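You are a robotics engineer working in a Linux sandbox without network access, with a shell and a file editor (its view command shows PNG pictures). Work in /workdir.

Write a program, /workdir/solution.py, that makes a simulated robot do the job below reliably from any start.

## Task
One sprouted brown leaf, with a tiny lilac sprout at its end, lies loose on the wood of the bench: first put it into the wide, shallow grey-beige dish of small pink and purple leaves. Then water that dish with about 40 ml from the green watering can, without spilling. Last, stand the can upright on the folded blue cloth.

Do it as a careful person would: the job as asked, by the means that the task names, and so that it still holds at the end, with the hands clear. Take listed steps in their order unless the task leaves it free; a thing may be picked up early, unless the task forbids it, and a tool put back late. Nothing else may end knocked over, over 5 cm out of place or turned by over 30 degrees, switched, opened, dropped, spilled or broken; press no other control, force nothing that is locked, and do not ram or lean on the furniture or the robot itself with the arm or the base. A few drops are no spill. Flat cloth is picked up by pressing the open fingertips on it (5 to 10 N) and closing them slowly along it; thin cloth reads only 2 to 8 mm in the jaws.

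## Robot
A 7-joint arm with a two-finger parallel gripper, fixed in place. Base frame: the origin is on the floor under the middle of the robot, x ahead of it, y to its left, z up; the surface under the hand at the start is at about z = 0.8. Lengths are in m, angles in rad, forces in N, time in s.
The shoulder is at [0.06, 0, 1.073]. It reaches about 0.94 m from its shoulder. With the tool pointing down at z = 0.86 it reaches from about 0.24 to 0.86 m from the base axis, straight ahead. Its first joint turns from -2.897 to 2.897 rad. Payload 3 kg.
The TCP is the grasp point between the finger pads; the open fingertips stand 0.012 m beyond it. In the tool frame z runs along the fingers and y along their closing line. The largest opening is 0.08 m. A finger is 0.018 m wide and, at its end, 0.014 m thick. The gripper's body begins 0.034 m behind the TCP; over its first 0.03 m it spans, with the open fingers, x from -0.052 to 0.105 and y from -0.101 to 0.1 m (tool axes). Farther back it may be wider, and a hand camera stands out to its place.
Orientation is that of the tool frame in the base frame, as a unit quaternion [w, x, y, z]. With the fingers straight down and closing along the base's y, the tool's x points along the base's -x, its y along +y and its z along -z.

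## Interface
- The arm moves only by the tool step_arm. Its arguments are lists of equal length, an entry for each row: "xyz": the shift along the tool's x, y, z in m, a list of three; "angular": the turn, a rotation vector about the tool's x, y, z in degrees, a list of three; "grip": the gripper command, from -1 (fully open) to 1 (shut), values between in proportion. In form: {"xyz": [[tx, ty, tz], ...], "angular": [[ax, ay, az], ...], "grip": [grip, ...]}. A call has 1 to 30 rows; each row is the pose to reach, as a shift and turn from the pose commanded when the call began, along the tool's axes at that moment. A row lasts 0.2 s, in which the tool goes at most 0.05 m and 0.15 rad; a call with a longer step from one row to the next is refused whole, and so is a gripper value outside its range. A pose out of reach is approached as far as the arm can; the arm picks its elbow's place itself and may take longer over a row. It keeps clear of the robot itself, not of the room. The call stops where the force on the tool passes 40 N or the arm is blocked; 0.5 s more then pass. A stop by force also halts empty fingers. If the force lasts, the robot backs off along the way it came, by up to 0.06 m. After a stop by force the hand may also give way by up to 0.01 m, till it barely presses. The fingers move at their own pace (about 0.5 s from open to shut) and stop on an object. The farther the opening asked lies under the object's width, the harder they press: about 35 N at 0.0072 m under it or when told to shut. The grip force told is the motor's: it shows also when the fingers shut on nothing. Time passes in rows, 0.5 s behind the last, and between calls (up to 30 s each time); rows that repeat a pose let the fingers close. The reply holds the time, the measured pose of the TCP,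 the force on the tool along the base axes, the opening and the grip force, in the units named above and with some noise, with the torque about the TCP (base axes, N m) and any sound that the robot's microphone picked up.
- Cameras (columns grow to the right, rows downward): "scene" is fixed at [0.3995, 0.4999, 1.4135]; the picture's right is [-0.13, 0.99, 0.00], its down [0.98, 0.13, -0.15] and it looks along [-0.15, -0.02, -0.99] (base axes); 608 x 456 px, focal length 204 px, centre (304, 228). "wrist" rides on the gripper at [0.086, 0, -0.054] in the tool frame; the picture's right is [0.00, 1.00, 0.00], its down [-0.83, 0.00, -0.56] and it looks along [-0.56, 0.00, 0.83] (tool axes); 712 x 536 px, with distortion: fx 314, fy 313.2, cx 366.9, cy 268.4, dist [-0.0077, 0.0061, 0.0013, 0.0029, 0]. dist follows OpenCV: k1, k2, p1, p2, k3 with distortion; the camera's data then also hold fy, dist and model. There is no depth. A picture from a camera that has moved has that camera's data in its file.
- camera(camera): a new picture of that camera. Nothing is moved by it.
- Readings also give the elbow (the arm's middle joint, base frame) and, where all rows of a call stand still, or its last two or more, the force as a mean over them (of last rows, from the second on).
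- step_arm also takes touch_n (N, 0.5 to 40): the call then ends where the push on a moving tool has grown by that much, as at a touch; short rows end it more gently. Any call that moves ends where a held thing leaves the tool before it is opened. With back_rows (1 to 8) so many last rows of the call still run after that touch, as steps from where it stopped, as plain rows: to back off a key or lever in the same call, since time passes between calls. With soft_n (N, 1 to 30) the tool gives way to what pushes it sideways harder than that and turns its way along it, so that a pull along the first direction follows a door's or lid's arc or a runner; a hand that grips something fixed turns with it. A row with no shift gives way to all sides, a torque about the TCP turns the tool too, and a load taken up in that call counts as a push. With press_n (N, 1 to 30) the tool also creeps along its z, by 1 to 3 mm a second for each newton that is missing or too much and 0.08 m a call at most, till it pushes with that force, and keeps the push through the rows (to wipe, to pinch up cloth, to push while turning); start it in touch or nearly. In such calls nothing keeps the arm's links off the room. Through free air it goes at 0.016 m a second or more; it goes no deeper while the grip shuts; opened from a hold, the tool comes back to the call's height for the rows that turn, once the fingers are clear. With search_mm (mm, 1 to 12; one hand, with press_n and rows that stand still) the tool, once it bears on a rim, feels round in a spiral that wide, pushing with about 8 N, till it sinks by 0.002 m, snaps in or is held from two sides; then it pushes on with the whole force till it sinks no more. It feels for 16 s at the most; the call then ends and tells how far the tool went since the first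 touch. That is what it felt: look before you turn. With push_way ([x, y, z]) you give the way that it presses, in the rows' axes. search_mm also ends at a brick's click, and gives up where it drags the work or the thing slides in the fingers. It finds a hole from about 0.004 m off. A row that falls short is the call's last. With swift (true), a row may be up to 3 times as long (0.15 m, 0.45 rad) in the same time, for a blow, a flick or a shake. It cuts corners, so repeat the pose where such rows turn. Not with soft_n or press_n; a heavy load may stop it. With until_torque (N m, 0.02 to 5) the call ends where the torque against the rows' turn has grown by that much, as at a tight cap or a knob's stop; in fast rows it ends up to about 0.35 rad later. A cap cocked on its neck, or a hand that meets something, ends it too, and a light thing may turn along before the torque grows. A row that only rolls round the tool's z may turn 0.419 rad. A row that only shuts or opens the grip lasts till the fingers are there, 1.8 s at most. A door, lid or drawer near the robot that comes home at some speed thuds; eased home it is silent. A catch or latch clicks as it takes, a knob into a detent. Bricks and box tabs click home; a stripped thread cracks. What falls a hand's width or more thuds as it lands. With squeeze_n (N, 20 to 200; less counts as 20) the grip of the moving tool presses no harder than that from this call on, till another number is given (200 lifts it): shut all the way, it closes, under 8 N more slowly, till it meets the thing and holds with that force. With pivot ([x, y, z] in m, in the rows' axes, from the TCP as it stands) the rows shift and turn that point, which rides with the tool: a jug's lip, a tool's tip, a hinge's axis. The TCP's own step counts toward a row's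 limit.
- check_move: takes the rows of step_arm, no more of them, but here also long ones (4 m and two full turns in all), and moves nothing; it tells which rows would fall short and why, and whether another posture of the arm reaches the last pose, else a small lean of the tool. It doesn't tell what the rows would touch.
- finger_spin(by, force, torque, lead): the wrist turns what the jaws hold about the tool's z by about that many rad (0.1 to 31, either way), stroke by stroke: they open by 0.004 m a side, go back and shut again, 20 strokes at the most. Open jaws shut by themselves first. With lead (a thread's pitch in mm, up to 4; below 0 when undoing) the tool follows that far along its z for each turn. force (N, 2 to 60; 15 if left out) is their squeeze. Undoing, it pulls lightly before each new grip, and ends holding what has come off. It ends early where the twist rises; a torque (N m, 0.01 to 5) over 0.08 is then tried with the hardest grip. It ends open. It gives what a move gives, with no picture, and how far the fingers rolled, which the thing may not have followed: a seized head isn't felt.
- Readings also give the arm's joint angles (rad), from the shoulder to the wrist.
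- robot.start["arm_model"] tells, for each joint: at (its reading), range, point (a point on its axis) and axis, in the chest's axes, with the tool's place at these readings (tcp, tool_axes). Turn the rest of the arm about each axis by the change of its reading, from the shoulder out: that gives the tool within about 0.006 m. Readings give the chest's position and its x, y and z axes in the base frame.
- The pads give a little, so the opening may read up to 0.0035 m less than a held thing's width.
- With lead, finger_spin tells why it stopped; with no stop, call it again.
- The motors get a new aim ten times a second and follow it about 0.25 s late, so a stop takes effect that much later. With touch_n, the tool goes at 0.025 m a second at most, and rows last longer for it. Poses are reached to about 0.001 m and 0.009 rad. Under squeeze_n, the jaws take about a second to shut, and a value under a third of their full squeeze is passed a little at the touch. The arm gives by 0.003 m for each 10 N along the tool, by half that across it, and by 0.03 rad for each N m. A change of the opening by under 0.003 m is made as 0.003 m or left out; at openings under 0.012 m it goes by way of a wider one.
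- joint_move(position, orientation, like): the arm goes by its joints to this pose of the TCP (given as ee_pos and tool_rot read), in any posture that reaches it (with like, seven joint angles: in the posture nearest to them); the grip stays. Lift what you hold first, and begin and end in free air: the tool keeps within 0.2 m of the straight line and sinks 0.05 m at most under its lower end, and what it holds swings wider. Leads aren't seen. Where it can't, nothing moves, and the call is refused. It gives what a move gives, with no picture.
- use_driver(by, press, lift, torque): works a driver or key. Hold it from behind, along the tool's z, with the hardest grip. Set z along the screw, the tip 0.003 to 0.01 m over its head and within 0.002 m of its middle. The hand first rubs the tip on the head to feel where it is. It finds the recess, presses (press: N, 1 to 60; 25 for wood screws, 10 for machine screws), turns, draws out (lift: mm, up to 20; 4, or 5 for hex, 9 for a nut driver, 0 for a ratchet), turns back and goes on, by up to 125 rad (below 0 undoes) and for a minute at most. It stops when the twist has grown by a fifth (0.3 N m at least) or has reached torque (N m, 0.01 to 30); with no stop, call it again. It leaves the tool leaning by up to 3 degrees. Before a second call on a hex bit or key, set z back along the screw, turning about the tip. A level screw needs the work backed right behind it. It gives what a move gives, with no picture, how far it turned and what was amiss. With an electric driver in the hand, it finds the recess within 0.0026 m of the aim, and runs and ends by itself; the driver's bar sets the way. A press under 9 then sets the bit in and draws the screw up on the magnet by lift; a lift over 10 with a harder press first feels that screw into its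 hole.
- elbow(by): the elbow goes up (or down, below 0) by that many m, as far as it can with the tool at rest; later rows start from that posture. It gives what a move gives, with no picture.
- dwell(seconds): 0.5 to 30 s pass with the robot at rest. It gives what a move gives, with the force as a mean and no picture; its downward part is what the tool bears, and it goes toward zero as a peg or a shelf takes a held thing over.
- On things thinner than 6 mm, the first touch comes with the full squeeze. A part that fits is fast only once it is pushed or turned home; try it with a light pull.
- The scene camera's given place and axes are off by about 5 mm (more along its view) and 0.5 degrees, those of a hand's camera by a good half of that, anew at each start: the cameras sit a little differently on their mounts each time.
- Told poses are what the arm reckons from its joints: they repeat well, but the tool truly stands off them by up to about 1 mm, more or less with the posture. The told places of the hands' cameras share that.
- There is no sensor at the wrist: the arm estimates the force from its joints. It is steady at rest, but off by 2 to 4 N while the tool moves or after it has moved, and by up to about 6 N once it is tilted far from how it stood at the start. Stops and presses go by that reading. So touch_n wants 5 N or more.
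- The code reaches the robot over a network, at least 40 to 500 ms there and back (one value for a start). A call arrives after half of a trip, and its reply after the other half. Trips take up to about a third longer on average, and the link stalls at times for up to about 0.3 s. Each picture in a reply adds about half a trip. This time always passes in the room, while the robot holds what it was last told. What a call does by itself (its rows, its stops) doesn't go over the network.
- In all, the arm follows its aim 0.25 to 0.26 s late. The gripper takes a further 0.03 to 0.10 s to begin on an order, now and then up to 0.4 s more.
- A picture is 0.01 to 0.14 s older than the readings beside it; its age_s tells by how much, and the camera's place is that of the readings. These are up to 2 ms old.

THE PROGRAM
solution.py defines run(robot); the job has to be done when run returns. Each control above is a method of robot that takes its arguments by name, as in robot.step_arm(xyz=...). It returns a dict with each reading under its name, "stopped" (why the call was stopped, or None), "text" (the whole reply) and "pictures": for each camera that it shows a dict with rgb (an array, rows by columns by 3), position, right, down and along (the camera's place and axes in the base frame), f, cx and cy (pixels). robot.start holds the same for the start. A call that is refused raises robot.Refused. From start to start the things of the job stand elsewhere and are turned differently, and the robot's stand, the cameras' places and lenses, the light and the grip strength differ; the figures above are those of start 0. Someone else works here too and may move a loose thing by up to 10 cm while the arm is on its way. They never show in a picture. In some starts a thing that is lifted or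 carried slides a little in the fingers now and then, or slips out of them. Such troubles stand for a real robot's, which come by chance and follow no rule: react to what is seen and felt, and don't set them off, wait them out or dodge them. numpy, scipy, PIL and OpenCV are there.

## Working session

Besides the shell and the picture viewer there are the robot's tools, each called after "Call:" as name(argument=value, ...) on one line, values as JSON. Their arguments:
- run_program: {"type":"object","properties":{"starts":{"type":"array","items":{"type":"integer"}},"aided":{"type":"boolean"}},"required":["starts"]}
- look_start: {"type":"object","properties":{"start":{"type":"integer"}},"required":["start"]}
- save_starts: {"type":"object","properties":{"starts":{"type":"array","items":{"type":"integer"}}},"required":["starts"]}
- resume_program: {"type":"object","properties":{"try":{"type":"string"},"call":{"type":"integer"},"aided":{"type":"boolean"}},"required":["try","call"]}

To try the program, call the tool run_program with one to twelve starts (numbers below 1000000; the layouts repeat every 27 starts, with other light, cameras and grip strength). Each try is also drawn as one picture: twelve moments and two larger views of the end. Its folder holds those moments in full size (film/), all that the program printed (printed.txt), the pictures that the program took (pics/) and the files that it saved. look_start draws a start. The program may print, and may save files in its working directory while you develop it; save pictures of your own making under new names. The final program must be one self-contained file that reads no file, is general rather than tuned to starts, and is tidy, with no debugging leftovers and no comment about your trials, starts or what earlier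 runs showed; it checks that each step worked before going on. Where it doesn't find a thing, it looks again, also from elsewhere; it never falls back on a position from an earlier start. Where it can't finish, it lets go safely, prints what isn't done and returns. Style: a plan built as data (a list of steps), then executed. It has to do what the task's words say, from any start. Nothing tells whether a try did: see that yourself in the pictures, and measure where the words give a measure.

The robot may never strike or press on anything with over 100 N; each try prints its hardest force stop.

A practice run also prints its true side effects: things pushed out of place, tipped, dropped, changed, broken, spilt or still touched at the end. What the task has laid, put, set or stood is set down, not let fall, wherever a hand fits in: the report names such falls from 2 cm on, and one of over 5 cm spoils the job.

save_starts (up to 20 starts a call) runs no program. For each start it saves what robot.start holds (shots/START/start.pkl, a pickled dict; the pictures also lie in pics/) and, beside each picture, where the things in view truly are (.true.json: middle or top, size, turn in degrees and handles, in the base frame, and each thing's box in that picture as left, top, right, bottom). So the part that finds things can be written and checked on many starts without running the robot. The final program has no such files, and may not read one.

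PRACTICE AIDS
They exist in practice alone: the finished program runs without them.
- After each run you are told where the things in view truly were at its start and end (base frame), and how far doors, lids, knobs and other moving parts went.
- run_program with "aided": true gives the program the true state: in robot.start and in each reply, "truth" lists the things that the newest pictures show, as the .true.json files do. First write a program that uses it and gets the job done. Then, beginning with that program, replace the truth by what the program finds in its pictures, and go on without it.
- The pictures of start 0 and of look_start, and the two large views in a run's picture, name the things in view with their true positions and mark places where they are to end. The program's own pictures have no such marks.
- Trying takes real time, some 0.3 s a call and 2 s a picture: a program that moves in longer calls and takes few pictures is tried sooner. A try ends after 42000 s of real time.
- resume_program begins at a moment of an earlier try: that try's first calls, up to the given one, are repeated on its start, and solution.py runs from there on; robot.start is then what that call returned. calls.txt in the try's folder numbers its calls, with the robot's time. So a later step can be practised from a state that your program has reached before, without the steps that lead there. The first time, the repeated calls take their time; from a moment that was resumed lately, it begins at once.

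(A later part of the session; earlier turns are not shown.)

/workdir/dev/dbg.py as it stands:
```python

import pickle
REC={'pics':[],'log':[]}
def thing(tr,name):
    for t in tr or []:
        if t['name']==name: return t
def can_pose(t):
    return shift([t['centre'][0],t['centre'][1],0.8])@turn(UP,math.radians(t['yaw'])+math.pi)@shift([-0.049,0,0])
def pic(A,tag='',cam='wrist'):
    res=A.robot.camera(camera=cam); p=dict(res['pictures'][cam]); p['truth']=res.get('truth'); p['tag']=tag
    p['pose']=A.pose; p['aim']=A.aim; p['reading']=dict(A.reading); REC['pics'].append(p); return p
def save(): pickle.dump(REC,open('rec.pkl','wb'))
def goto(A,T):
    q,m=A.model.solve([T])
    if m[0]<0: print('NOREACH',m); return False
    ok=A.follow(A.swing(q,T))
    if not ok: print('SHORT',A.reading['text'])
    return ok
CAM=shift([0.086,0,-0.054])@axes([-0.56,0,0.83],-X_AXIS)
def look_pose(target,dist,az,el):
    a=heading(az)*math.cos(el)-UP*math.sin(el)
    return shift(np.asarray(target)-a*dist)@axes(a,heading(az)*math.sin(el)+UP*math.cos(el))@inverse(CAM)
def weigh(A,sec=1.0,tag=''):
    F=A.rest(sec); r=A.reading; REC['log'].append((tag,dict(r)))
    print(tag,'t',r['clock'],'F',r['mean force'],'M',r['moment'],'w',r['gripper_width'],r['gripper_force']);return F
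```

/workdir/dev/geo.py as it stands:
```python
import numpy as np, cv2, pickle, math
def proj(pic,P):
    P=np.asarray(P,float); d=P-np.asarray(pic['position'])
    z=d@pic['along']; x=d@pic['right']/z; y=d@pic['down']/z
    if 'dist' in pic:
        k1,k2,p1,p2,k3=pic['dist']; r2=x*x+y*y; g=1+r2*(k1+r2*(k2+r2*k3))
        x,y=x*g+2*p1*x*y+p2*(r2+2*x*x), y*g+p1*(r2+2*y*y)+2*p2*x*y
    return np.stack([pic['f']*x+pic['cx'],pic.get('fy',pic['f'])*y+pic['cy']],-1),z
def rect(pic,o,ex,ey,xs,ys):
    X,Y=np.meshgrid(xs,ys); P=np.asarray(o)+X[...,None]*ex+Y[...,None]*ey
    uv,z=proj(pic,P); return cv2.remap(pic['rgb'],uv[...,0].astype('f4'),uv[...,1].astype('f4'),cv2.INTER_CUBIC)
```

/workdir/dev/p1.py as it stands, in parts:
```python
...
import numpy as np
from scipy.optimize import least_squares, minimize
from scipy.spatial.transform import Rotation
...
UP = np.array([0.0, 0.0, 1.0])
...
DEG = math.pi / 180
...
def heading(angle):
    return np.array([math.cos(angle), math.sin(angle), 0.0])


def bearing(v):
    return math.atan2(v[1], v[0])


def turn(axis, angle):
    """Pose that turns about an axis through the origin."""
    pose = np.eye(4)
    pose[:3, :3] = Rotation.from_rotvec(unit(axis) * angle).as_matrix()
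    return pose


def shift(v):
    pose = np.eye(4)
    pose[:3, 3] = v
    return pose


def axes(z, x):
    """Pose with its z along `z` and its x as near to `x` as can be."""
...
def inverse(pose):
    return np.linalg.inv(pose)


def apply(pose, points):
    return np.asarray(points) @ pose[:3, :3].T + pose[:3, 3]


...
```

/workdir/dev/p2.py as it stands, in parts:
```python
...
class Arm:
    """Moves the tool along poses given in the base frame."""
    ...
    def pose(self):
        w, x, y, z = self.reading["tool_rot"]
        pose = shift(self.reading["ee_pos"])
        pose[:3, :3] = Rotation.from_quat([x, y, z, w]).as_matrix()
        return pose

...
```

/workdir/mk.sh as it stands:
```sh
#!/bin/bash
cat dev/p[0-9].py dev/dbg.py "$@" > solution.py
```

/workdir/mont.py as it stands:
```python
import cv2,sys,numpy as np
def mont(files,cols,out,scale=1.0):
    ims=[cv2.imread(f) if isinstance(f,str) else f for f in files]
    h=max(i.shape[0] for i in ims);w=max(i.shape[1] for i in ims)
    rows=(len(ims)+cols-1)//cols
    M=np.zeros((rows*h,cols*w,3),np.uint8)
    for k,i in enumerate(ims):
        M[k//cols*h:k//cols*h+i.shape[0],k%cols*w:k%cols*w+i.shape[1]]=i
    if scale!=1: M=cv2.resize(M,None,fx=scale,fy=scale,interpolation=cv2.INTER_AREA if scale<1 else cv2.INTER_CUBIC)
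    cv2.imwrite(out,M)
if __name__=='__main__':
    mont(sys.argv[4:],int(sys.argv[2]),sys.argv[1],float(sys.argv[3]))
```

View /workdir/v/a.png

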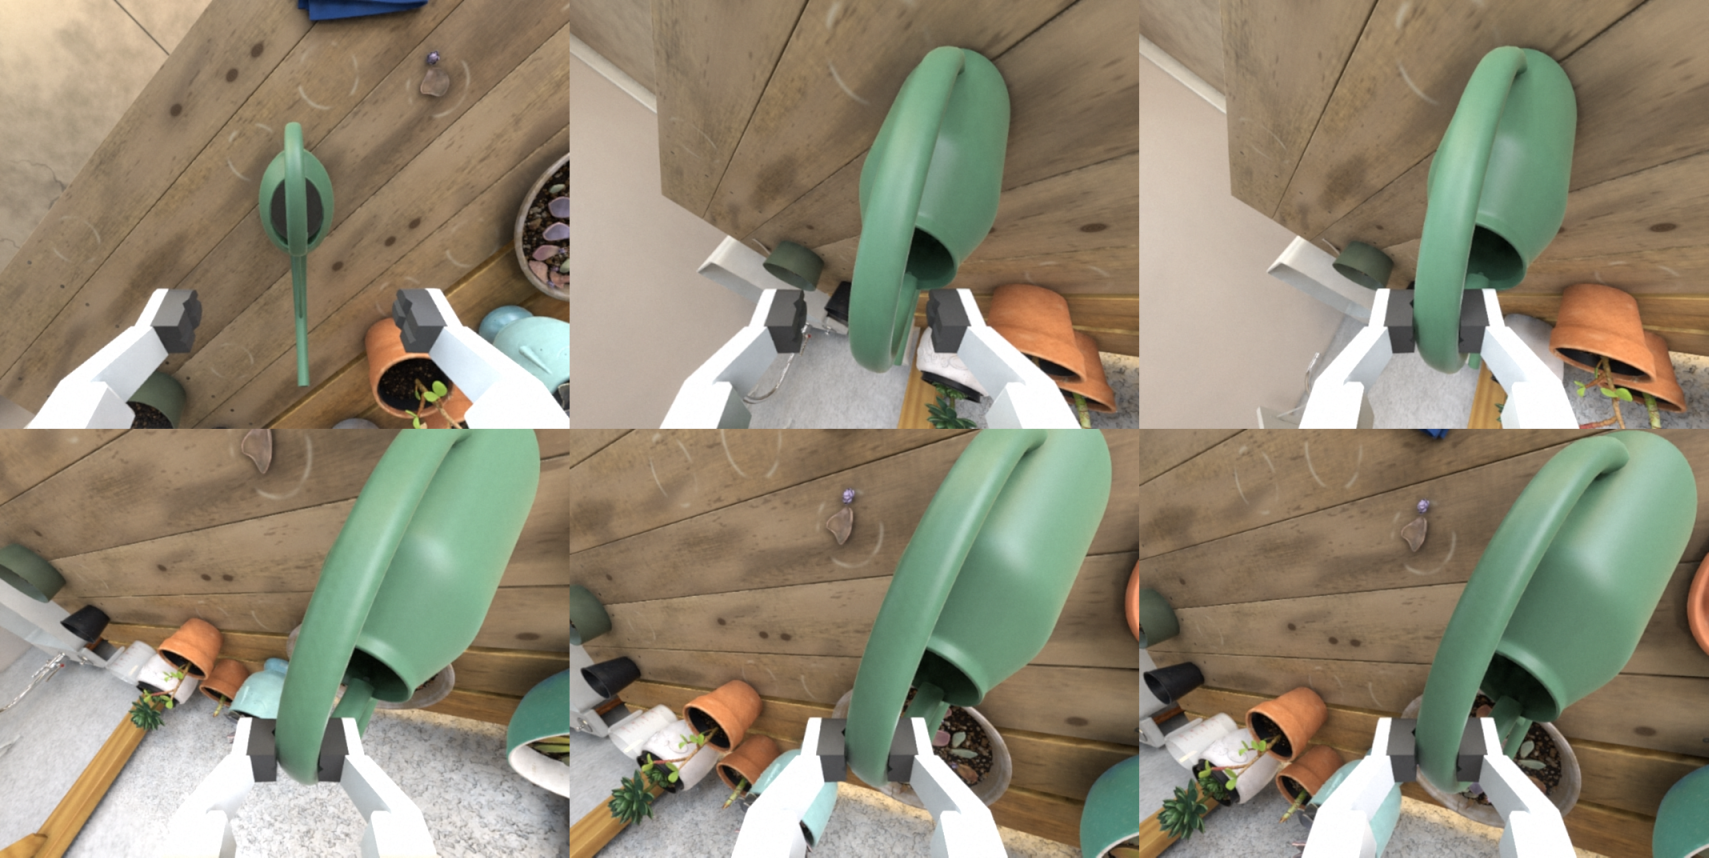

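```bash
cd /workdir
cat > dev/e4.py <<'E'
def run(robot):
    A=Arm(robot); S=A.model.shoulder; seen={}
    def note(p):
        for t in p['truth']: seen[t['name']]=t
    for t in robot.start['truth']: seen[t['name']]=t
    a0=bearing(A.pose[:3,3]-S)/DEG
    azs=[80,45,10] if thing(robot.start['truth'],'leaf dish')['centre'][1]>0.6 else [45,10,-25,-60]
    if abs(a0-azs[0])>abs(a0-azs[-1]): azs=azs[::-1]
    for a in azs:
        T=shift(S*[1,1,0]+heading(a*DEG)*0.386+UP*1.216)@axes(-UP,-heading(a*DEG))
        goto(A,T); note(pic(A,'survey'))
    L=np.array(seen['sprouted brown leaf']['centre']); D=np.array(seen['leaf dish']['centre']); C=can_pose(seen['watering can'])
    az=bearing(L-S)
    goto(A,look_pose(L,0.30,az,75*DEG)); pic(A,'leaf')
    goto(A,look_pose(L,0.31,az+0.7,60*DEG)); pic(A,'leaf')
    az=bearing(D-S)
    goto(A,look_pose(D,0.38,az,55*DEG)); pic(A,'dish')
    c=apply(C,[0.03,0,0.1]); az=bearing(c-S); far=np.linalg.norm((c-S)[:2])>0.75
    for daz in (0.6,-0.6):
        goto(A,look_pose(c,0.36 if not far else 0.4,az+daz,(55 if not far else 42)*DEG)); pic(A,'can')
    REC['start']=robot.start; REC['seen']=seen
    save()
E
./mk.sh dev/e4.py
```

```text
(no output)
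```

Call:
run_program(starts=[0,1,2,3,4,5,6,7,8,9,11,12], aided=true)

```text
start 0: the program ran to its end; ended at 28 s after 16 calls; force stops 0; side effects: none; picture: runs/007_start0/film.png
truly, at the start (base frame, m): sprouted brown leaf middle [0.327, 0.531, 0.809], turned -132.0 degrees; leaf dish middle [0.294, 0.825, 0.819], turned 0.0 degrees; watering can middle [0.625, 0.67, 0.894], turned -3.0 degrees; folded cleaning cloth middle [0.159, 0.361, 0.81], turned -155.0 degrees; callused leaf middle [0.039, 0.567, 0.809], turned 0.0 degrees; callused leaf middle [0.047, 0.596, 0.81], turned 0.0 degrees; callused leaf middle [0.034, 0.624, 0.808], turned 0.0 degrees; wide clay saucer middle [0.01, 0.595, 0.811], turned 0.0 degrees; callused leaf middle [-0.011, 0.566, 0.809], turned 0.0 degrees; sprouted pink leaf middle [0.246, 0.754, 0.824], turned 0.0 degrees; sprouted long green leaf middle [0.024, 0.772, 0.874], turned 0.0 degrees; bare long green leaf middle [0.048, 0.785, 0.873], turned 0.0 degrees; sprouted yellowed leaf middle [0.001, 0.768, 0.874], turned 0.0 degrees; sprouted shrivelled leaf middle [0.277, 0.758, 0.823], turned 0.0 degrees; bare green leaf middle [0.315, 0.738, 0.821], turned 0.0 degrees; bare long green leaf middle [-0.02, 0.759, 0.873], turned 0.0 degrees
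truly, at the end (base frame, m): leaf dish middle [0.294, 0.825, 0.819], turned 0.0 degrees; watering can middle [0.625, 0.67, 0.894], turned -3.0 degrees; folded cleaning cloth middle [0.159, 0.361, 0.81], turned -155.0 degrees; fresh purple leaf middle [0.507, 0.869, 0.948], turned 0.0 degrees; fresh purple leaf middle [0.46, 0.886, 0.955], turned 0.0 degrees; withered leaf middle [0.443, 0.894, 0.936], turned 0.0 degrees; fresh purple leaf middle [0.535, 0.893, 0.944], turned 0.0 degrees; bare shrivelled leaf middle [0.363, 0.765, 0.82], turned 3.0 degrees; purple succulent middle [0.489, 0.913, 0.918], turned 0.0 degrees; sprouted purple leaf middle [0.347, 0.802, 0.823], turned 0.0 degrees; sprouted pink leaf middle [0.372, 0.816, 0.823], turned 0.0 degrees; sprouted pink leaf middle [0.399, 0.84, 0.824], turned -3.0 degrees; jade cutting middle [0.65, 0.796, 0.897], turned 0.0 degrees; clay pot with the jade middle [0.65, 0.796, 0.847], turned 0.0 degrees; sprouted pink leaf middle [0.385, 0.861, 0.823], turned 0.0 degrees; bare green leaf middle [0.366, 0.859, 0.82], turned -1.0 degrees

start 1: the program ran to its end; ended at 30 s after 16 calls; force stops 0; side effects: none; picture: runs/007_start1/film.png
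truly, at the start (base frame, m): sprouted brown leaf middle [0.227, 0.524, 0.809], turned 52.0 degrees; leaf dish middle [0.194, 0.825, 0.819], turned 0.0 degrees; watering can middle [0.565, 0.568, 0.894], turned -111.0 degrees; folded cleaning cloth middle [0.176, 0.347, 0.81], turned 16.0 degrees; callused leaf middle [-0.061, 0.567, 0.809], turned 0.0 degrees; callused leaf middle [-0.053, 0.596, 0.81], turned 0.0 degrees; callused leaf middle [-0.066, 0.624, 0.808], turned 0.0 degrees; wide clay saucer middle [-0.09, 0.595, 0.811], turned 0.0 degrees; callused leaf middle [-0.111, 0.566, 0.809], turned 0.0 degrees; sprouted pink leaf middle [0.146, 0.754, 0.824], turned 0.0 degrees; bare green leaf middle [0.215, 0.738, 0.821], turned 0.0 degrees; sprouted shrivelled leaf middle [0.177, 0.758, 0.823], turned 0.0 degrees; callused leaf middle [-0.13, 0.596, 0.81], turned 0.0 degrees; sprouted long green leaf middle [-0.076, 0.772, 0.874], turned 0.0 degrees; bare long green leaf middle [-0.052, 0.785, 0.873], turned 0.0 degrees; bare green leaf middle [0.127, 0.794, 0.821], turned 0.0 degrees
truly, at the end (base frame, m): sprouted brown leaf middle [0.227, 0.524, 0.809], turned 52.0 degrees; leaf dish middle [0.194, 0.825, 0.819], turned 0.0 degrees; watering can middle [0.565, 0.568, 0.894], turned -111.0 degrees; folded cleaning cloth middle [0.176, 0.347, 0.81], turned 16.0 degrees; fresh purple leaf middle [0.407, 0.869, 0.948], turned 0.0 degrees; jade cutting middle [0.55, 0.796, 0.897], turned 0.0 degrees; fresh purple leaf middle [0.36, 0.886, 0.955], turned 0.0 degrees; clay pot with the jade middle [0.55, 0.796, 0.847], turned 0.0 degrees; fresh purple leaf middle [0.435, 0.893, 0.944], turned 0.0 degrees; bare shrivelled leaf middle [0.263, 0.765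, 0.82], turned 3.0 degrees; bare green leaf middle [0.215, 0.738, 0.821], turned 0.0 degrees

start 2: the program ran to its end; ended at 30 s after 16 calls; force stops 0; side effects: none; picture: runs/007_start2/film.png
truly, at the start (base frame, m): sprouted brown leaf middle [0.307, 0.548, 0.809], turned 21.0 degrees; leaf dish middle [0.294, 0.825, 0.819], turned 0.0 degrees; watering can middle [0.537, 0.535, 0.894], turned 15.0 degrees; folded cleaning cloth middle [0.571, 0.309, 0.81], turned -2.0 degrees; callused leaf middle [-0.011, 0.566, 0.809], turned 0.0 degrees; callused leaf middle [0.039, 0.567, 0.809], turned 0.0 degrees; callused leaf middle [-0.03, 0.596, 0.81], turned 0.0 degrees; wide clay saucer middle [0.01, 0.595, 0.811], turned 0.0 degrees; callused leaf middle [0.047, 0.596, 0.81], turned 0.0 degrees; callused leaf middle [0.034, 0.624, 0.808], turned 0.0 degrees; leaf brush middle [-0.21, 0.57, 0.805], turned 20.0 degrees; bare long green leaf middle [-0.02, 0.759, 0.873], turned 0.0 degrees; sprouted yellowed leaf middle [0.001, 0.768, 0.874], turned 0.0 degrees; sprouted long green leaf middle [-0.038, 0.768, 0.875], turned 0.0 degrees; sprouted shrivelled leaf middle [-0.058, 0.776, 0.873], turned 1.0 degrees; sprouted long green leaf middle [0.024, 0.772, 0.874], turned 0.0 degrees
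truly, at the end (base frame, m): sprouted brown leaf middle [0.307, 0.548, 0.809], turned 21.0 degrees; leaf dish middle [0.294, 0.825, 0.819], turned 0.0 degrees; watering can middle [0.537, 0.535, 0.894], turned 15.0 degrees; folded cleaning cloth middle [0.571, 0.309, 0.81], turned -2.0 degrees; fresh purple leaf middle [0.507, 0.869, 0.948], turned 0.0 degrees; bare green leaf middle [0.315, 0.738, 0.821], turned 0.0 degrees; bare shrivelled leaf middle [0.363, 0.765, 0.82], turned 3.0 degrees; fresh purple leaf middle [0.46, 0.886, 0.955], turned 0.0 degrees; sprouted purple leaf middle [0.318, 0.776, 0.823], turned 0.0 degrees; sprouted shrivelled leaf middle [0.277, 0.758, 0.823], turned 0.0 degrees; withered leaf middle [0.443, 0.894, 0.936], turned 0.0 degrees; sprouted purple leaf middle [0.347, 0.802, 0.823], turned 0.0 degrees; fresh purple leaf middle [0.535, 0.893, 0.944], turned 0.0 degrees; sprouted pink leaf middle [0.246, 0.754, 0.824], turned 0.0 degrees; sprouted pink leaf middle [0.372, 0.816, 0.823], turned 0.0 degrees

start 3: the program ran to its end; ended at 30 s after 16 calls; force stops 0; side effects: none; picture: runs/007_start3/film.png
truly, at the start (base frame, m): sprouted brown leaf middle [0.227, 0.524, 0.809], turned 52.0 degrees; leaf dish middle [0.194, 0.825, 0.819], turned 0.0 degrees; watering can middle [0.49, 0.584, 0.894], turned 141.0 degrees; folded cleaning cloth middle [0.386, 0.328, 0.81], turned -134.0 degrees; bare green leaf middle [0.215, 0.738, 0.821], turned 0.0 degrees; callused leaf middle [-0.061, 0.567, 0.809], turned 0.0 degrees; sprouted shrivelled leaf middle [0.177, 0.758, 0.823], turned 0.0 degrees; sprouted pink leaf middle [0.146, 0.754, 0.824], turned 0.0 degrees; callused leaf middle [-0.053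, 0.596, 0.81], turned 0.0 degrees; bare shrivelled leaf middle [0.263, 0.765, 0.82], turned 3.0 degrees; sprouted purple leaf middle [0.218, 0.776, 0.823], turned 0.0 degrees; callused leaf middle [-0.066, 0.624, 0.808], turned 0.0 degrees; wide clay saucer middle [-0.09, 0.595, 0.811], turned 0.0 degrees
truly, at the end (base frame, m): sprouted brown leaf middle [0.227, 0.524, 0.809], turned 52.0 degrees; leaf dish middle [0.194, 0.825, 0.819], turned 0.0 degrees; watering can middle [0.49, 0.584, 0.894], turned 141.0 degrees; folded cleaning cloth middle [0.386, 0.328, 0.81], turned -134.0 degrees; fresh purple leaf middle [0.407, 0.869, 0.948], turned 0.0 degrees; fresh purple leaf middle [0.36, 0.886, 0.955], turned 0.0 degrees; bare shrivelled leaf middle [0.263, 0.765, 0.82], turned 3.0 degrees; withered leaf middle [0.343, 0.894, 0.936], turned 0.0 degrees; bare green leaf middle [0.215, 0.738, 0.821], turned 0.0 degrees; fresh purple leaf middle [0.435, 0.893, 0.944], turned 0.0 degrees; sprouted purple leaf middle [0.218, 0.776, 0.823], turned 0.0 degrees; sprouted purple leaf middle [0.247, 0.802, 0.823], turned 0.0 degrees; sprouted shrivelled leaf middle [0.177, 0.758, 0.823], turned 0.0 degrees; jade cutting middle [0.55, 0.796, 0.897], turned 0.0 degrees; sprouted pink leaf middle [0.272, 0.816, 0.823], turned 0.0 degrees; clay pot with the jade middle [0.55, 0.796, 0.847], turned 0.0 degrees

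start 4: the program ran to its end; ended at 32 s after 16 calls; force stops 0; side effects: none; picture: runs/007_start4/film.png
truly, at the start (base frame, m): sprouted brown leaf middle [0.279, 0.514, 0.809], turned -139.0 degrees; leaf dish middle [0.244, 0.825, 0.819], turned 0.0 degrees; watering can middle [0.566, 0.546, 0.894], turned -78.0 degrees; folded cleaning cloth middle [0.335, 0.36, 0.81], turned -2.0 degrees; callused leaf middle [-0.011, 0.567, 0.809], turned 0.0 degrees; callused leaf middle [-0.061, 0.566, 0.809], turned 0.0 degrees; callused leaf middle [-0.003, 0.596, 0.81], turned 0.0 degrees; wide clay saucer middle [-0.04, 0.595, 0.811], turned 0.0 degrees; callused leaf middle [-0.08, 0.596, 0.81], turned 0.0 degrees; callused leaf middle [-0.016, 0.624, 0.808], turned 0.0 degrees; leaf brush middle [-0.26, 0.57, 0.805], turned 20.0 degrees
truly, at the end (base frame, m): sprouted brown leaf middle [0.279, 0.514, 0.809], turned -139.0 degrees; leaf dish middle [0.244, 0.825, 0.819], turned 0.0 degrees; watering can middle [0.566, 0.546, 0.894], turned -78.0 degrees; folded cleaning cloth middle [0.335, 0.36, 0.81], turned -2.0 degrees; fresh purple leaf middle [0.457, 0.869, 0.948], turned 0.0 degrees; bare shrivelled leaf middle [0.313, 0.765, 0.82], turned 3.0 degrees; jade cutting middle [0.6, 0.796, 0.897], turned 0.0 degrees; bare green leaf middle [0.265, 0.738, 0.821], turned 0.0 degrees; fresh purple leaf middle [0.485, 0.893, 0.944], turned 0.0 degrees; clay pot with the jade middle [0.6, 0.796, 0.847], turned 0.0 degrees

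start 5: the program ran to its end; ended at 29 s after 16 calls; force stops 0; side effects: none; picture: runs/007_start5/film.png
truly, at the start (base frame, m): sprouted brown leaf middle [0.349, 0.538, 0.809], turned 132.0 degrees; leaf dish middle [0.294, 0.825, 0.819], turned 0.0 degrees; watering can middle [0.722, 0.544, 0.894], turned -159.0 degrees; folded cleaning cloth middle [0.381, 0.343, 0.81], turned -157.0 degrees
truly, at the end (base frame, m): sprouted brown leaf middle [0.349, 0.538, 0.809], turned 132.0 degrees; leaf dish middle [0.294, 0.825, 0.819], turned 0.0 degrees; watering can middle [0.722, 0.544, 0.894], turned -159.0 degrees; folded cleaning cloth middle [0.381, 0.343, 0.81], turned -157.0 degrees; fresh purple leaf middle [0.507, 0.869, 0.948], turned 0.0 degrees; fresh purple leaf middle [0.46, 0.886, 0.955], turned 0.0 degrees; fresh purple leaf middle [0.535, 0.893, 0.944], turned 0.0 degrees; jade cutting middle [0.65, 0.796, 0.897], turned 0.0 degrees; withered leaf middle [0.443, 0.894, 0.936], turned 0.0 degrees; clay pot with the jade middle [0.65, 0.796, 0.847], turned 0.0 degrees; sprouted purple leaf middle [0.318, 0.776, 0.823], turned 0.0 degrees

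start 6: the program ran to its end; ended at 32 s after 16 calls; force stops 0; side effects: none; picture: runs/007_start6/film.png
truly, at the start (base frame, m): sprouted brown leaf middle [0.242, 0.544, 0.809], turned 75.0 degrees; leaf dish middle [0.244, 0.825, 0.819], turned 0.0 degrees; watering can middle [0.606, 0.521, 0.894], turned -63.0 degrees; folded cleaning cloth middle [0.233, 0.342, 0.81], turned -33.0 degrees
truly, at the end (base frame, m): sprouted brown leaf middle [0.242, 0.544, 0.809], turned 75.0 degrees; leaf dish middle [0.244, 0.825, 0.819], turned 0.0 degrees; watering can middle [0.606, 0.521, 0.894], turned -63.0 degrees; folded cleaning cloth middle [0.233, 0.342, 0.81], turned -33.0 degrees; fresh purple leaf middle [0.457, 0.869, 0.948], turned 0.0 degrees; jade cutting middle [0.6, 0.796, 0.897], turned 0.0 degrees; clay pot with the jade middle [0.6, 0.796, 0.847], turned 0.0 degrees; fresh purple leaf middle [0.41, 0.886, 0.955], turned 0.0 degrees

start 7: the program ran to its end; ended at 35 s after 16 calls; force stops 0; side effects: none; picture: runs/007_start7/film.png
truly, at the start (base frame, m): sprouted brown leaf middle [0.141, 0.54, 0.809], turned 106.0 degrees; leaf dish middle [0.144, 0.825, 0.819], turned 0.0 degrees; watering can middle [0.606, 0.618, 0.894], turned 153.0 degrees; folded cleaning cloth middle [0.297, 0.324, 0.81], turned 166.0 degrees; callused leaf middle [-0.111, 0.567, 0.809], turned 0.0 degrees; callused leaf middle [-0.103, 0.596, 0.81], turned 0.0 degrees; wide clay saucer middle [-0.14, 0.595, 0.811], turned 0.0 degrees; callused leaf middle [-0.116, 0.624, 0.808], turned 0.0 degrees; sprouted long green leaf middle [-0.126, 0.772, 0.874], turned 0.0 degrees; bare long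 green leaf middle [-0.102, 0.785, 0.873], turned 0.0 degrees; sprouted pink leaf middle [0.096, 0.754, 0.824], turned 0.0 degrees
truly, at the end (base frame, m): leaf dish middle [0.144, 0.825, 0.819], turned 0.0 degrees; watering can middle [0.606, 0.618, 0.894], turned 153.0 degrees; folded cleaning cloth middle [0.297, 0.324, 0.81], turned 166.0 degrees; fresh purple leaf middle [0.357, 0.869, 0.948], turned 0.0 degrees; fresh purple leaf middle [0.385, 0.893, 0.944], turned 0.0 degrees; jade cutting middle [0.5, 0.796, 0.897], turned 0.0 degrees; clay pot with the jade middle [0.5, 0.796, 0.847], turned 0.0 degrees; purple succulent middle [0.339, 0.913, 0.918], turned 0.0 degrees; sprouted purple leaf middle [0.168, 0.776, 0.823], turned 0.0 degrees; mint planter middle [0.341, 0.913, 0.87], turned 0.0 degrees

start 8: the program ran to its end; ended at 28 s after 16 calls; force stops 0; side effects: none; picture: runs/007_start8/film.png
truly, at the start (base frame, m): sprouted brown leaf middle [0.279, 0.567, 0.809], turned -101.0 degrees; leaf dish middle [0.244, 0.875, 0.819], turned 0.0 degrees; watering can middle [0.714, 0.521, 0.894], turned 131.0 degrees; folded cleaning cloth middle [0.443, 0.474, 0.81], turned 85.0 degrees; bare green leaf middle [0.265, 0.788, 0.821], turned 0.0 degrees
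truly, at the end (base frame, m): sprouted brown leaf middle [0.279, 0.567, 0.809], turned -101.0 degrees; leaf dish middle [0.244, 0.875, 0.819], turned 0.0 degrees; watering can middle [0.714, 0.521, 0.894], turned 131.0 degrees; folded cleaning cloth middle [0.443, 0.474, 0.81], turned 85.0 degrees; jade cutting middle [0.6, 0.846, 0.897], turned 0.0 degrees

start 9: the program ran to its end; ended at 29 s after 16 calls; force stops 0; side effects: none; picture: runs/007_start9/film.png
truly, at the start (base frame, m): sprouted brown leaf middle [0.277, 0.524, 0.809], turned 52.0 degrees; leaf dish middle [0.244, 0.825, 0.819], turned 0.0 degrees; watering can middle [0.71, 0.611, 0.894], turned 150.0 degrees; folded cleaning cloth middle [0.325, 0.36, 0.81], turned 115.0 degrees; bare green leaf middle [0.265, 0.738, 0.821], turned 0.0 degrees; sprouted shrivelled leaf middle [0.227, 0.758, 0.823], turned 0.0 degrees; sprouted pink leaf middle [0.196, 0.754, 0.824], turned 0.0 degrees; bare shrivelled leaf middle [0.313, 0.765, 0.82], turned 3.0 degrees; sprouted purple leaf middle [0.268, 0.776, 0.823], turned 0.0 degrees
truly, at the end (base frame, m): sprouted brown leaf middle [0.277, 0.524, 0.809], turned 52.0 degrees; leaf dish middle [0.244, 0.825, 0.819], turned 0.0 degrees; watering can middle [0.71, 0.611, 0.894], turned 150.0 degrees; folded cleaning cloth middle [0.325, 0.36, 0.81], turned 115.0 degrees; fresh purple leaf middle [0.457, 0.869, 0.948], turned 0.0 degrees; fresh purple leaf middle [0.485, 0.893, 0.944], turned 0.0 degrees; jade cutting middle [0.6, 0.796, 0.897], turned 0.0 degrees; clay pot with the jade middle [0.6, 0.796, 0.847], turned 0.0 degrees; purple succulent middle [0.439, 0.913, 0.918], turned 0.0 degrees; mint planter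 middle [0.441, 0.913, 0.87], turned 0.0 degrees; green pup middle [0.586, 0.944, 0.886], turned 0.0 degrees

start 11: the program ran to its end; ended at 29 s after 18 calls; force stops 0; side effects: none; picture: runs/007_start11/film.png
truly, at the start (base frame, m): sprouted brown leaf middle [0.471, 0.193, 0.809], turned -118.0 degrees; leaf dish middle [0.775, 0.206, 0.819], turned -90.0 degrees; watering can middle [0.575, -0.204, 0.894], turned -86.0 degrees; folded cleaning cloth middle [0.304, 0.36, 0.81], turned 78.0 degrees; jade cutting middle [0.746, -0.15, 0.897], turned -90.0 degrees; clay pot with the jade middle [0.746, -0.15, 0.847], turned -90.0 degrees; tub of potting mix middle [0.53, -0.56, 0.831], turned -90.0 degrees
truly, at the end (base frame, m): sprouted brown leaf middle [0.471, 0.193, 0.809], turned -118.0 degrees; leaf dish middle [0.775, 0.206, 0.819], turned -90.0 degrees; watering can middle [0.575, -0.204, 0.894], turned -86.0 degrees; folded cleaning cloth middle [0.304, 0.36, 0.81], turned 78.0 degrees; jade cutting middle [0.746, -0.15, 0.897], turned -90.0 degrees; fresh purple leaf middle [0.819, -0.007, 0.948], turned -90.0 degrees; clay pot with the jade middle [0.746, -0.15, 0.847], turned -90.0 degrees; fresh purple leaf middle [0.843, -0.035, 0.944], turned -90.0 degrees; fresh purple leaf middle [0.836, 0.039, 0.955], turned -90.0 degrees; purple succulent middle [0.863, 0.011, 0.918], turned -90.0 degrees

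start 12: the program ran to its end; ended at 28 s after 16 calls; force stops 0; side effects: none; picture: runs/007_start12/film.png
truly, at the start (base frame, m): sprouted brown leaf middle [0.34, 0.529, 0.809], turned 90.0 degrees; leaf dish middle [0.294, 0.825, 0.819], turned 0.0 degrees; watering can middle [0.611, 0.509, 0.894], turned 24.0 degrees; folded cleaning cloth middle [0.214, 0.345, 0.81], turned -19.0 degrees
truly, at the end (base frame, m): sprouted brown leaf middle [0.34, 0.529, 0.809], turned 90.0 degrees; leaf dish middle [0.294, 0.825, 0.819], turned 0.0 degrees; watering can middle [0.611, 0.509, 0.894], turned 24.0 degrees; folded cleaning cloth middle [0.214, 0.345, 0.81], turned -19.0 degrees; bare green leaf middle [0.315, 0.738, 0.821], turned 0.0 degrees; bare shrivelled leaf middle [0.363, 0.765, 0.82], turned 3.0 degrees; fresh purple leaf middle [0.507, 0.869, 0.948], turned 0.0 degrees; fresh purple leaf middle [0.46, 0.886, 0.955], turned 0.0 degrees; sprouted shrivelled leaf middle [0.277, 0.758, 0.823], turned 0.0 degrees; sprouted purple leaf middle [0.318, 0.776, 0.823], turned 0.0 degrees; sprouted purple leaf middle [0.347, 0.802, 0.823], turned 0.0 degrees; sprouted pink leaf middle [0.246, 0.754, 0.824], turned 0.0 degrees
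```

```bash
cd /workdir; python3 - <<'E'
exec(open('dev/p1.py').read()+open('dev/p2.py').read()+open('dev/dbg.py').read())
import sys,glob; sys.path.insert(0,'dev')
from geo import proj
from mont import mont
ims=[]
def samp(p,P,r=1):
    uv,z=proj(p,P); u,v=int(round(uv[0])),int(round(uv[1]))
    if not(3<u<708 and 3<v<530): return None
    return p['rgb'][v-r:v+r+1,u-r:u+r+1].reshape(-1,3).mean(0).round().astype(int)
for s in [0,1,2,3,4,5,6,7,8,9,11,12]:
    d=pickle.load(open(f'runs/007_start{s}/rec.pkl','rb'))
    if s in (0,8,11): ims+=[p['rgb'][:,:,::-1] for p in d['pics'] if p['tag']=='survey'][:3]
    p=[p for p in d['pics'] if p['tag']=='leaf'][0]
    wood=np.median(p['rgb'][150:330,250:480].reshape(-1,3),0)
    pc=[p for p in d['pics'] if p['tag']=='can'][0]
    C=can_pose(d['seen']['watering can'])
    print(s,'wood',wood,'leaf',samp(p,d['seen']['sprouted brown leaf']['centre']),'can',samp(pc,apply(C,[0,0,0.03]),3),'cloth',[c for c in [samp(q,d['seen']['folded cleaning cloth']['centre'],3) for q in d['pics']] if c is not None][:1],'finger',p['rgb'][470:480,590:600].mean((0,1)).round(),p['f'],p['cx'],p['cy'],p['rgb'].shape)
mont(ims,3,'v/a.png',0.75)
E
```

```text
0 wood [119.  99.  77.] leaf [133 114  99] can [ 93 133 103] cloth [array([ 40,  65, 112])] finger [154. 159. 161.] 314.0 366.9 268.4 (536, 712, 3)
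1 wood [92. 78. 60.] leaf [101  87  77] can [ 74 102  81] cloth [array([31, 52, 89])] finger [130. 138. 137.] 314.0 366.9 268.4 (536, 712, 3)
2 wood [116. 100.  82.] leaf [102  87  80] can [101 140 118] cloth [array([ 46,  71, 123])] finger [233. 236. 238.] 314.0 366.9 268.4 (536, 712, 3)
3 wood [109.  94.  75.] leaf [98 83 72] can [105 138 117] cloth [array([35, 57, 99])] finger [254. 254. 254.] 314.0 366.9 268.4 (536, 712, 3)
4 wood [115.  94.  78.] leaf [128 105  90] can [137 167 143] cloth [array([ 41,  65, 110])] finger [145. 147. 145.] 314.0 366.9 268.4 (536, 712, 3)
5 wood [124. 101.  80.] leaf [151 125 112] can [119 161 125] cloth [array([ 47,  73, 124])] finger [175. 181. 183.] 314.0 366.9 268.4 (536, 712, 3)
6 wood [113.  94.  75.] leaf [118  97  86] can [137 169 144] cloth [array([ 42,  67, 117])] finger [149. 155. 159.] 314.0 366.9 268.4 (536, 712, 3)
7 wood [119.  95.  73.] leaf [129 101  90] can [ 94 125  98] cloth [array([ 42,  64, 107])] finger [136. 135. 136.] 314.0 366.9 268.4 (536, 712, 3)
8 wood [129. 108.  85.] leaf [118  99  85] can [112 152 116] cloth [array([ 45,  69, 114])] finger [166. 173. 172.] 314.0 366.9 268.4 (536, 712, 3)
9 wood [106.  85.  66.] leaf [103  82  67] can [108 135 104] cloth [array([37, 58, 97])] finger [154. 151. 144.] 314.0 366.9 268.4 (536, 712, 3)
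11 wood [104.  92.  74.] leaf [85 74 63] can [ 76 114  90] cloth [array([ 38,  66, 118])] finger [103. 108. 106.] 314.0 366.9 268.4 (536, 712, 3)
12 wood [137. 118.  96.] leaf [133 111  97] can [111 159 127] cloth [array([ 41,  68, 122])] finger [172. 183. 194.] 314.0 366.9 268.4 (536, 712, 3)
```

View /workdir/v/a.png

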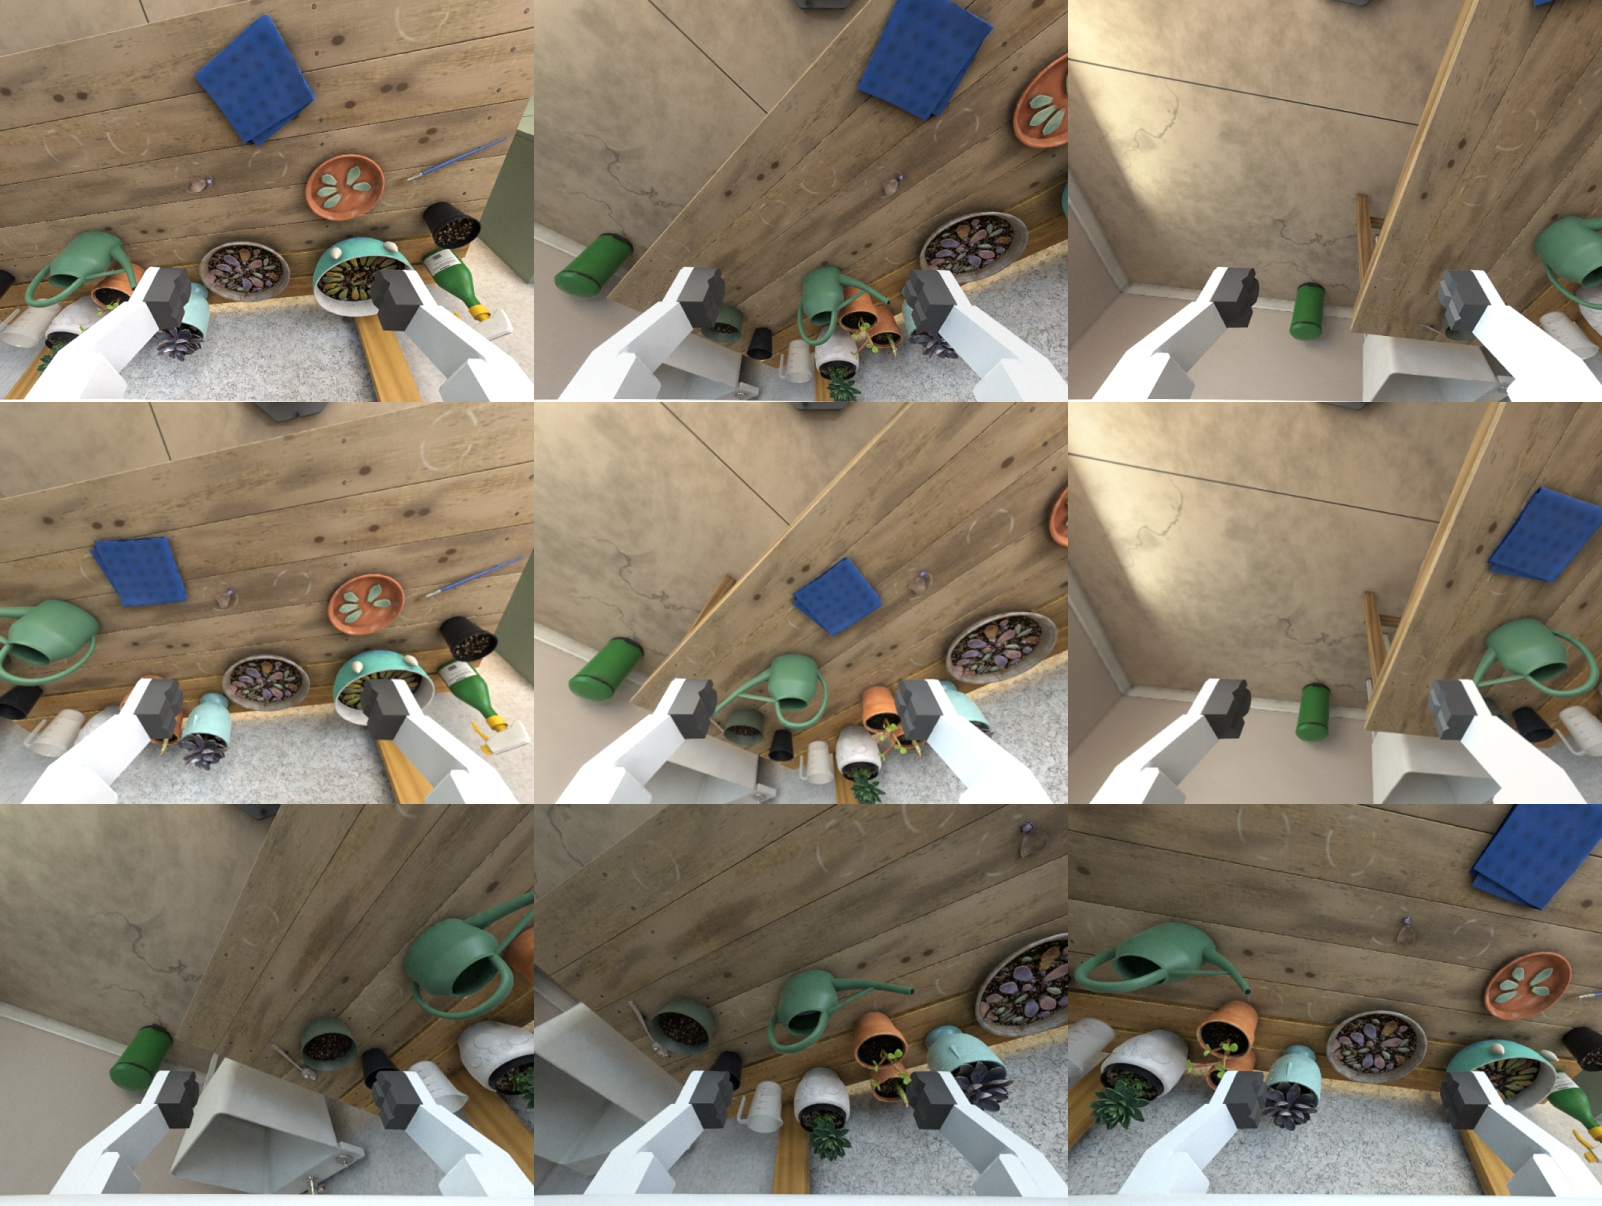

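```bash
cd /workdir; cat > dev/p3.py <<'E'

# --------------------------------------------------------------------- pictures

class View:
    """A wrist picture with its camera, and its colours measured against the wood's."""

    def __init__(self, picture, tool, opening):
        self.pose = shift(picture["position"]) @ axes(picture["along"], np.array(picture["right"]))
        self.focal = np.array([picture["f"], picture.get("fy", picture["f"])])
        self.centre = np.array([picture["cx"], picture["cy"]])
        self.lens = np.array(picture.get("dist", np.zeros(5)), float)
        self.rgb = cv2.GaussianBlur(np.asarray(picture["rgb"], np.float32), (0, 0), 0.6)
        self.size = self.rgb.shape[:2]
        self.clear = ~self.gripper(tool, opening)
        red, green, blue = np.log(self.rgb + 4).transpose(2, 0, 1)
        greener, bluer = green - red, blue - green
        brown = self.clear & (abs(greener + 0.17) < 0.15) & (abs(bluer + 0.22) < 0.17)
        self.greener = greener - np.median(greener[brown])
        self.bluer = bluer - np.median(bluer[brown])
        self.lighter = green - np.median(green[brown])

    def project(self, points):
        local = apply(inverse(self.pose), points)
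        depth = np.maximum(local[..., 2], 1e-3)
        x, y = np.clip(local[..., 0] / depth, -3, 3), np.clip(local[..., 1] / depth, -3, 3)
        k1, k2, p1, p2, k3 = self.lens
        r2 = x * x + y * y
        near = np.minimum(r2, 2.5)
        gain = 1 + near * (k1 + near * (k2 + near * k3))
        bent = np.stack([x * gain + 2 * p1 * x * y + p2 * (r2 + 2 * x * x),
                         y * gain + p1 * (r2 + 2 * y * y) + 2 * p2 * x * y], -1)
        return bent * self.focal + self.centre

    def rays(self, pixels):
        flat = (np.asarray(pixels, float).reshape(-1, 1, 2) - self.centre) / self.focal
        flat = cv2.undistortPoints(flat, np.eye(3), self.lens)[:, 0]
        return np.column_stack([flat, np.ones(len(flat))]) @ self.pose[:3, :3].T

    def at_height(self, pixels, z):
        """Where the pixels' rays meet the level z."""
        rays, eye = self.rays(pixels), self.pose[:3, 3]
        return eye + rays * ((z - eye[2]) / np.minimum(rays[:, 2:], -1e-3))

    def sample(self, image, points):
        """The image at these points of the room; NaN where they aren't in view."""
        return pick(np.where(self.clear, image, np.nan), self.project(points))

    def cover(self, hulls):
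        """Mask of the pixels covered by convex bodies, each given by its corners."""
        mask = np.zeros(self.size, np.uint8)
        for corners in self.project(hulls):
            cv2.fillConvexPoly(mask, cv2.convexHull(np.round(corners * 16).astype(np.int32)), 1, shift=4)
        return mask > 0

    def gripper(self, tool, opening):
        """Mask of the robot's own fingers and hand."""
        sections = [(0.014, 0.012, -0.004, 0.017), (-0.012, 0.014, -0.004, 0.022), (-0.040, 0.018, 0.003, 0.040)]
        fingers = [[[sx * x, side * (opening / 2 + y), z] for z, x, *ys in pair for y in ys for sx in (-1, 1)]
                   for pair in zip(sections, sections[1:]) for side in (-1, 1)]
        mask = self.cover(apply(tool, np.array(fingers)))
        mask[int(0.92 * self.size[0]):] = True
        return mask

    @property
    def wood(self):
        """Bare wood or floor, with knots and gaps closed over."""
        plain = (abs(self.greener) < 0.13) & (self.bluer > -0.33) & (self.bluer < 0.14) & (self.lighter > -0.8)
        return cv2.medianBlur(plain.astype(np.uint8), 9) > 0

    @property
    def green(self):
        return (self.greener > 0.26) & (self.bluer > -0.22) & (self.bluer < 0.14)

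    @property
    def blue(self):
        return (self.greener > 0.3) & (self.bluer > 0.45)

    @property
    def lilac(self):
        return (self.bluer > 0.27) & (self.greener < 0.2) & (self.greener > -0.25) & (self.lighter > -0.6)


def pick(image, pixels):
    """Interpolated values of an image; NaN outside it."""
    flat = pixels.reshape(-1, 2)
    values = map_coordinates(image.astype(np.float32), flat.T[::-1], order=1, cval=np.nan)
    return values.reshape(pixels.shape[:-1])


def mean_seen(values, axis=None, unseen=0.0):
    """Mean of the values that aren't NaN."""
    seen = np.isfinite(values).sum(axis)
    return np.where(seen > 0, np.nansum(values, axis) / np.maximum(seen, 1), unseen)


def grid(middle, reach, step):
    """Level square grid of points; the first index runs along x."""
    ticks = np.arange(-round(reach / step), round(reach / step) + 1) * step
    x, y = np.meshgrid(ticks, ticks, indexing="ij")
    return np.asarray(middle) + np.stack([x, y, 0 * x], -1)


def circle(radius, count=24, z=0.0):
    angles = np.arange(count) * 2 * math.pi / count
    return np.column_stack([radius * np.cos(angles), radius * np.sin(angles), np.full(count, z)])

E
sed -i 's/^from scipy.optimize/from scipy.ndimage import map_coordinates\nfrom scipy.optimize/' dev/p1.py
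cat > dev/load.py <<'E'
import glob,sys,time
for f in sorted(glob.glob('dev/p[0-9].py')): exec(compile(open(f).read(),f,'exec'))
exec(open('dev/dbg.py').read())
sys.path.insert(0,'.')
from mont import mont
def V(p):
    v=View(p,p['pose'],p['reading']['gripper_width']); v.tag=p['tag']; v.truth=p['truth']; v.raw=p['rgb']; v.tool=p['pose']; return v
DS=[0,1,2,3,4,5,6,7,8,9,11,12]
def ds(s): return pickle.load(open(f'runs/007_start{s}/rec.pkl','rb'))
def u8(x,lo,hi): return cv2.cvtColor(np.clip((np.nan_to_num(x)-lo)/(hi-lo)*255,0,255).astype('u1'),cv2.COLOR_GRAY2BGR)
E
python3 - <<'E'
exec(open('dev/load.py').read())
ims=[];ims2=[];ims3=[];ims4=[]
for s in DS[:10]:
    d=ds(s); t=d['seen']['sprouted brown leaf']
    v=[V(p) for p in d['pics'] if p['tag']=='leaf'][0]
    F=shift([t['centre'][0],t['centre'][1],0.808])@turn(UP,t['yaw']*DEG)
    g=apply(F,grid([0,0,0],0.04,0.0005))
    ims.append(np.nan_to_num(np.stack([v.sample(v.rgb[...,c],g) for c in (2,1,0)],-1)*1.3).clip(0,255).astype('u1'))
    ims2.append(u8(v.sample(v.bluer,g),-0.1,0.3)); ims3.append(u8(v.sample(v.greener,g),-0.12,0.12)); ims4.append(u8(v.sample(v.bluer-v.greener,g),-0.1,0.3))
mont(ims+ims2+ims3+ims4,10,'v/a.png',1.1)
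E
```

```text
(no output)
```

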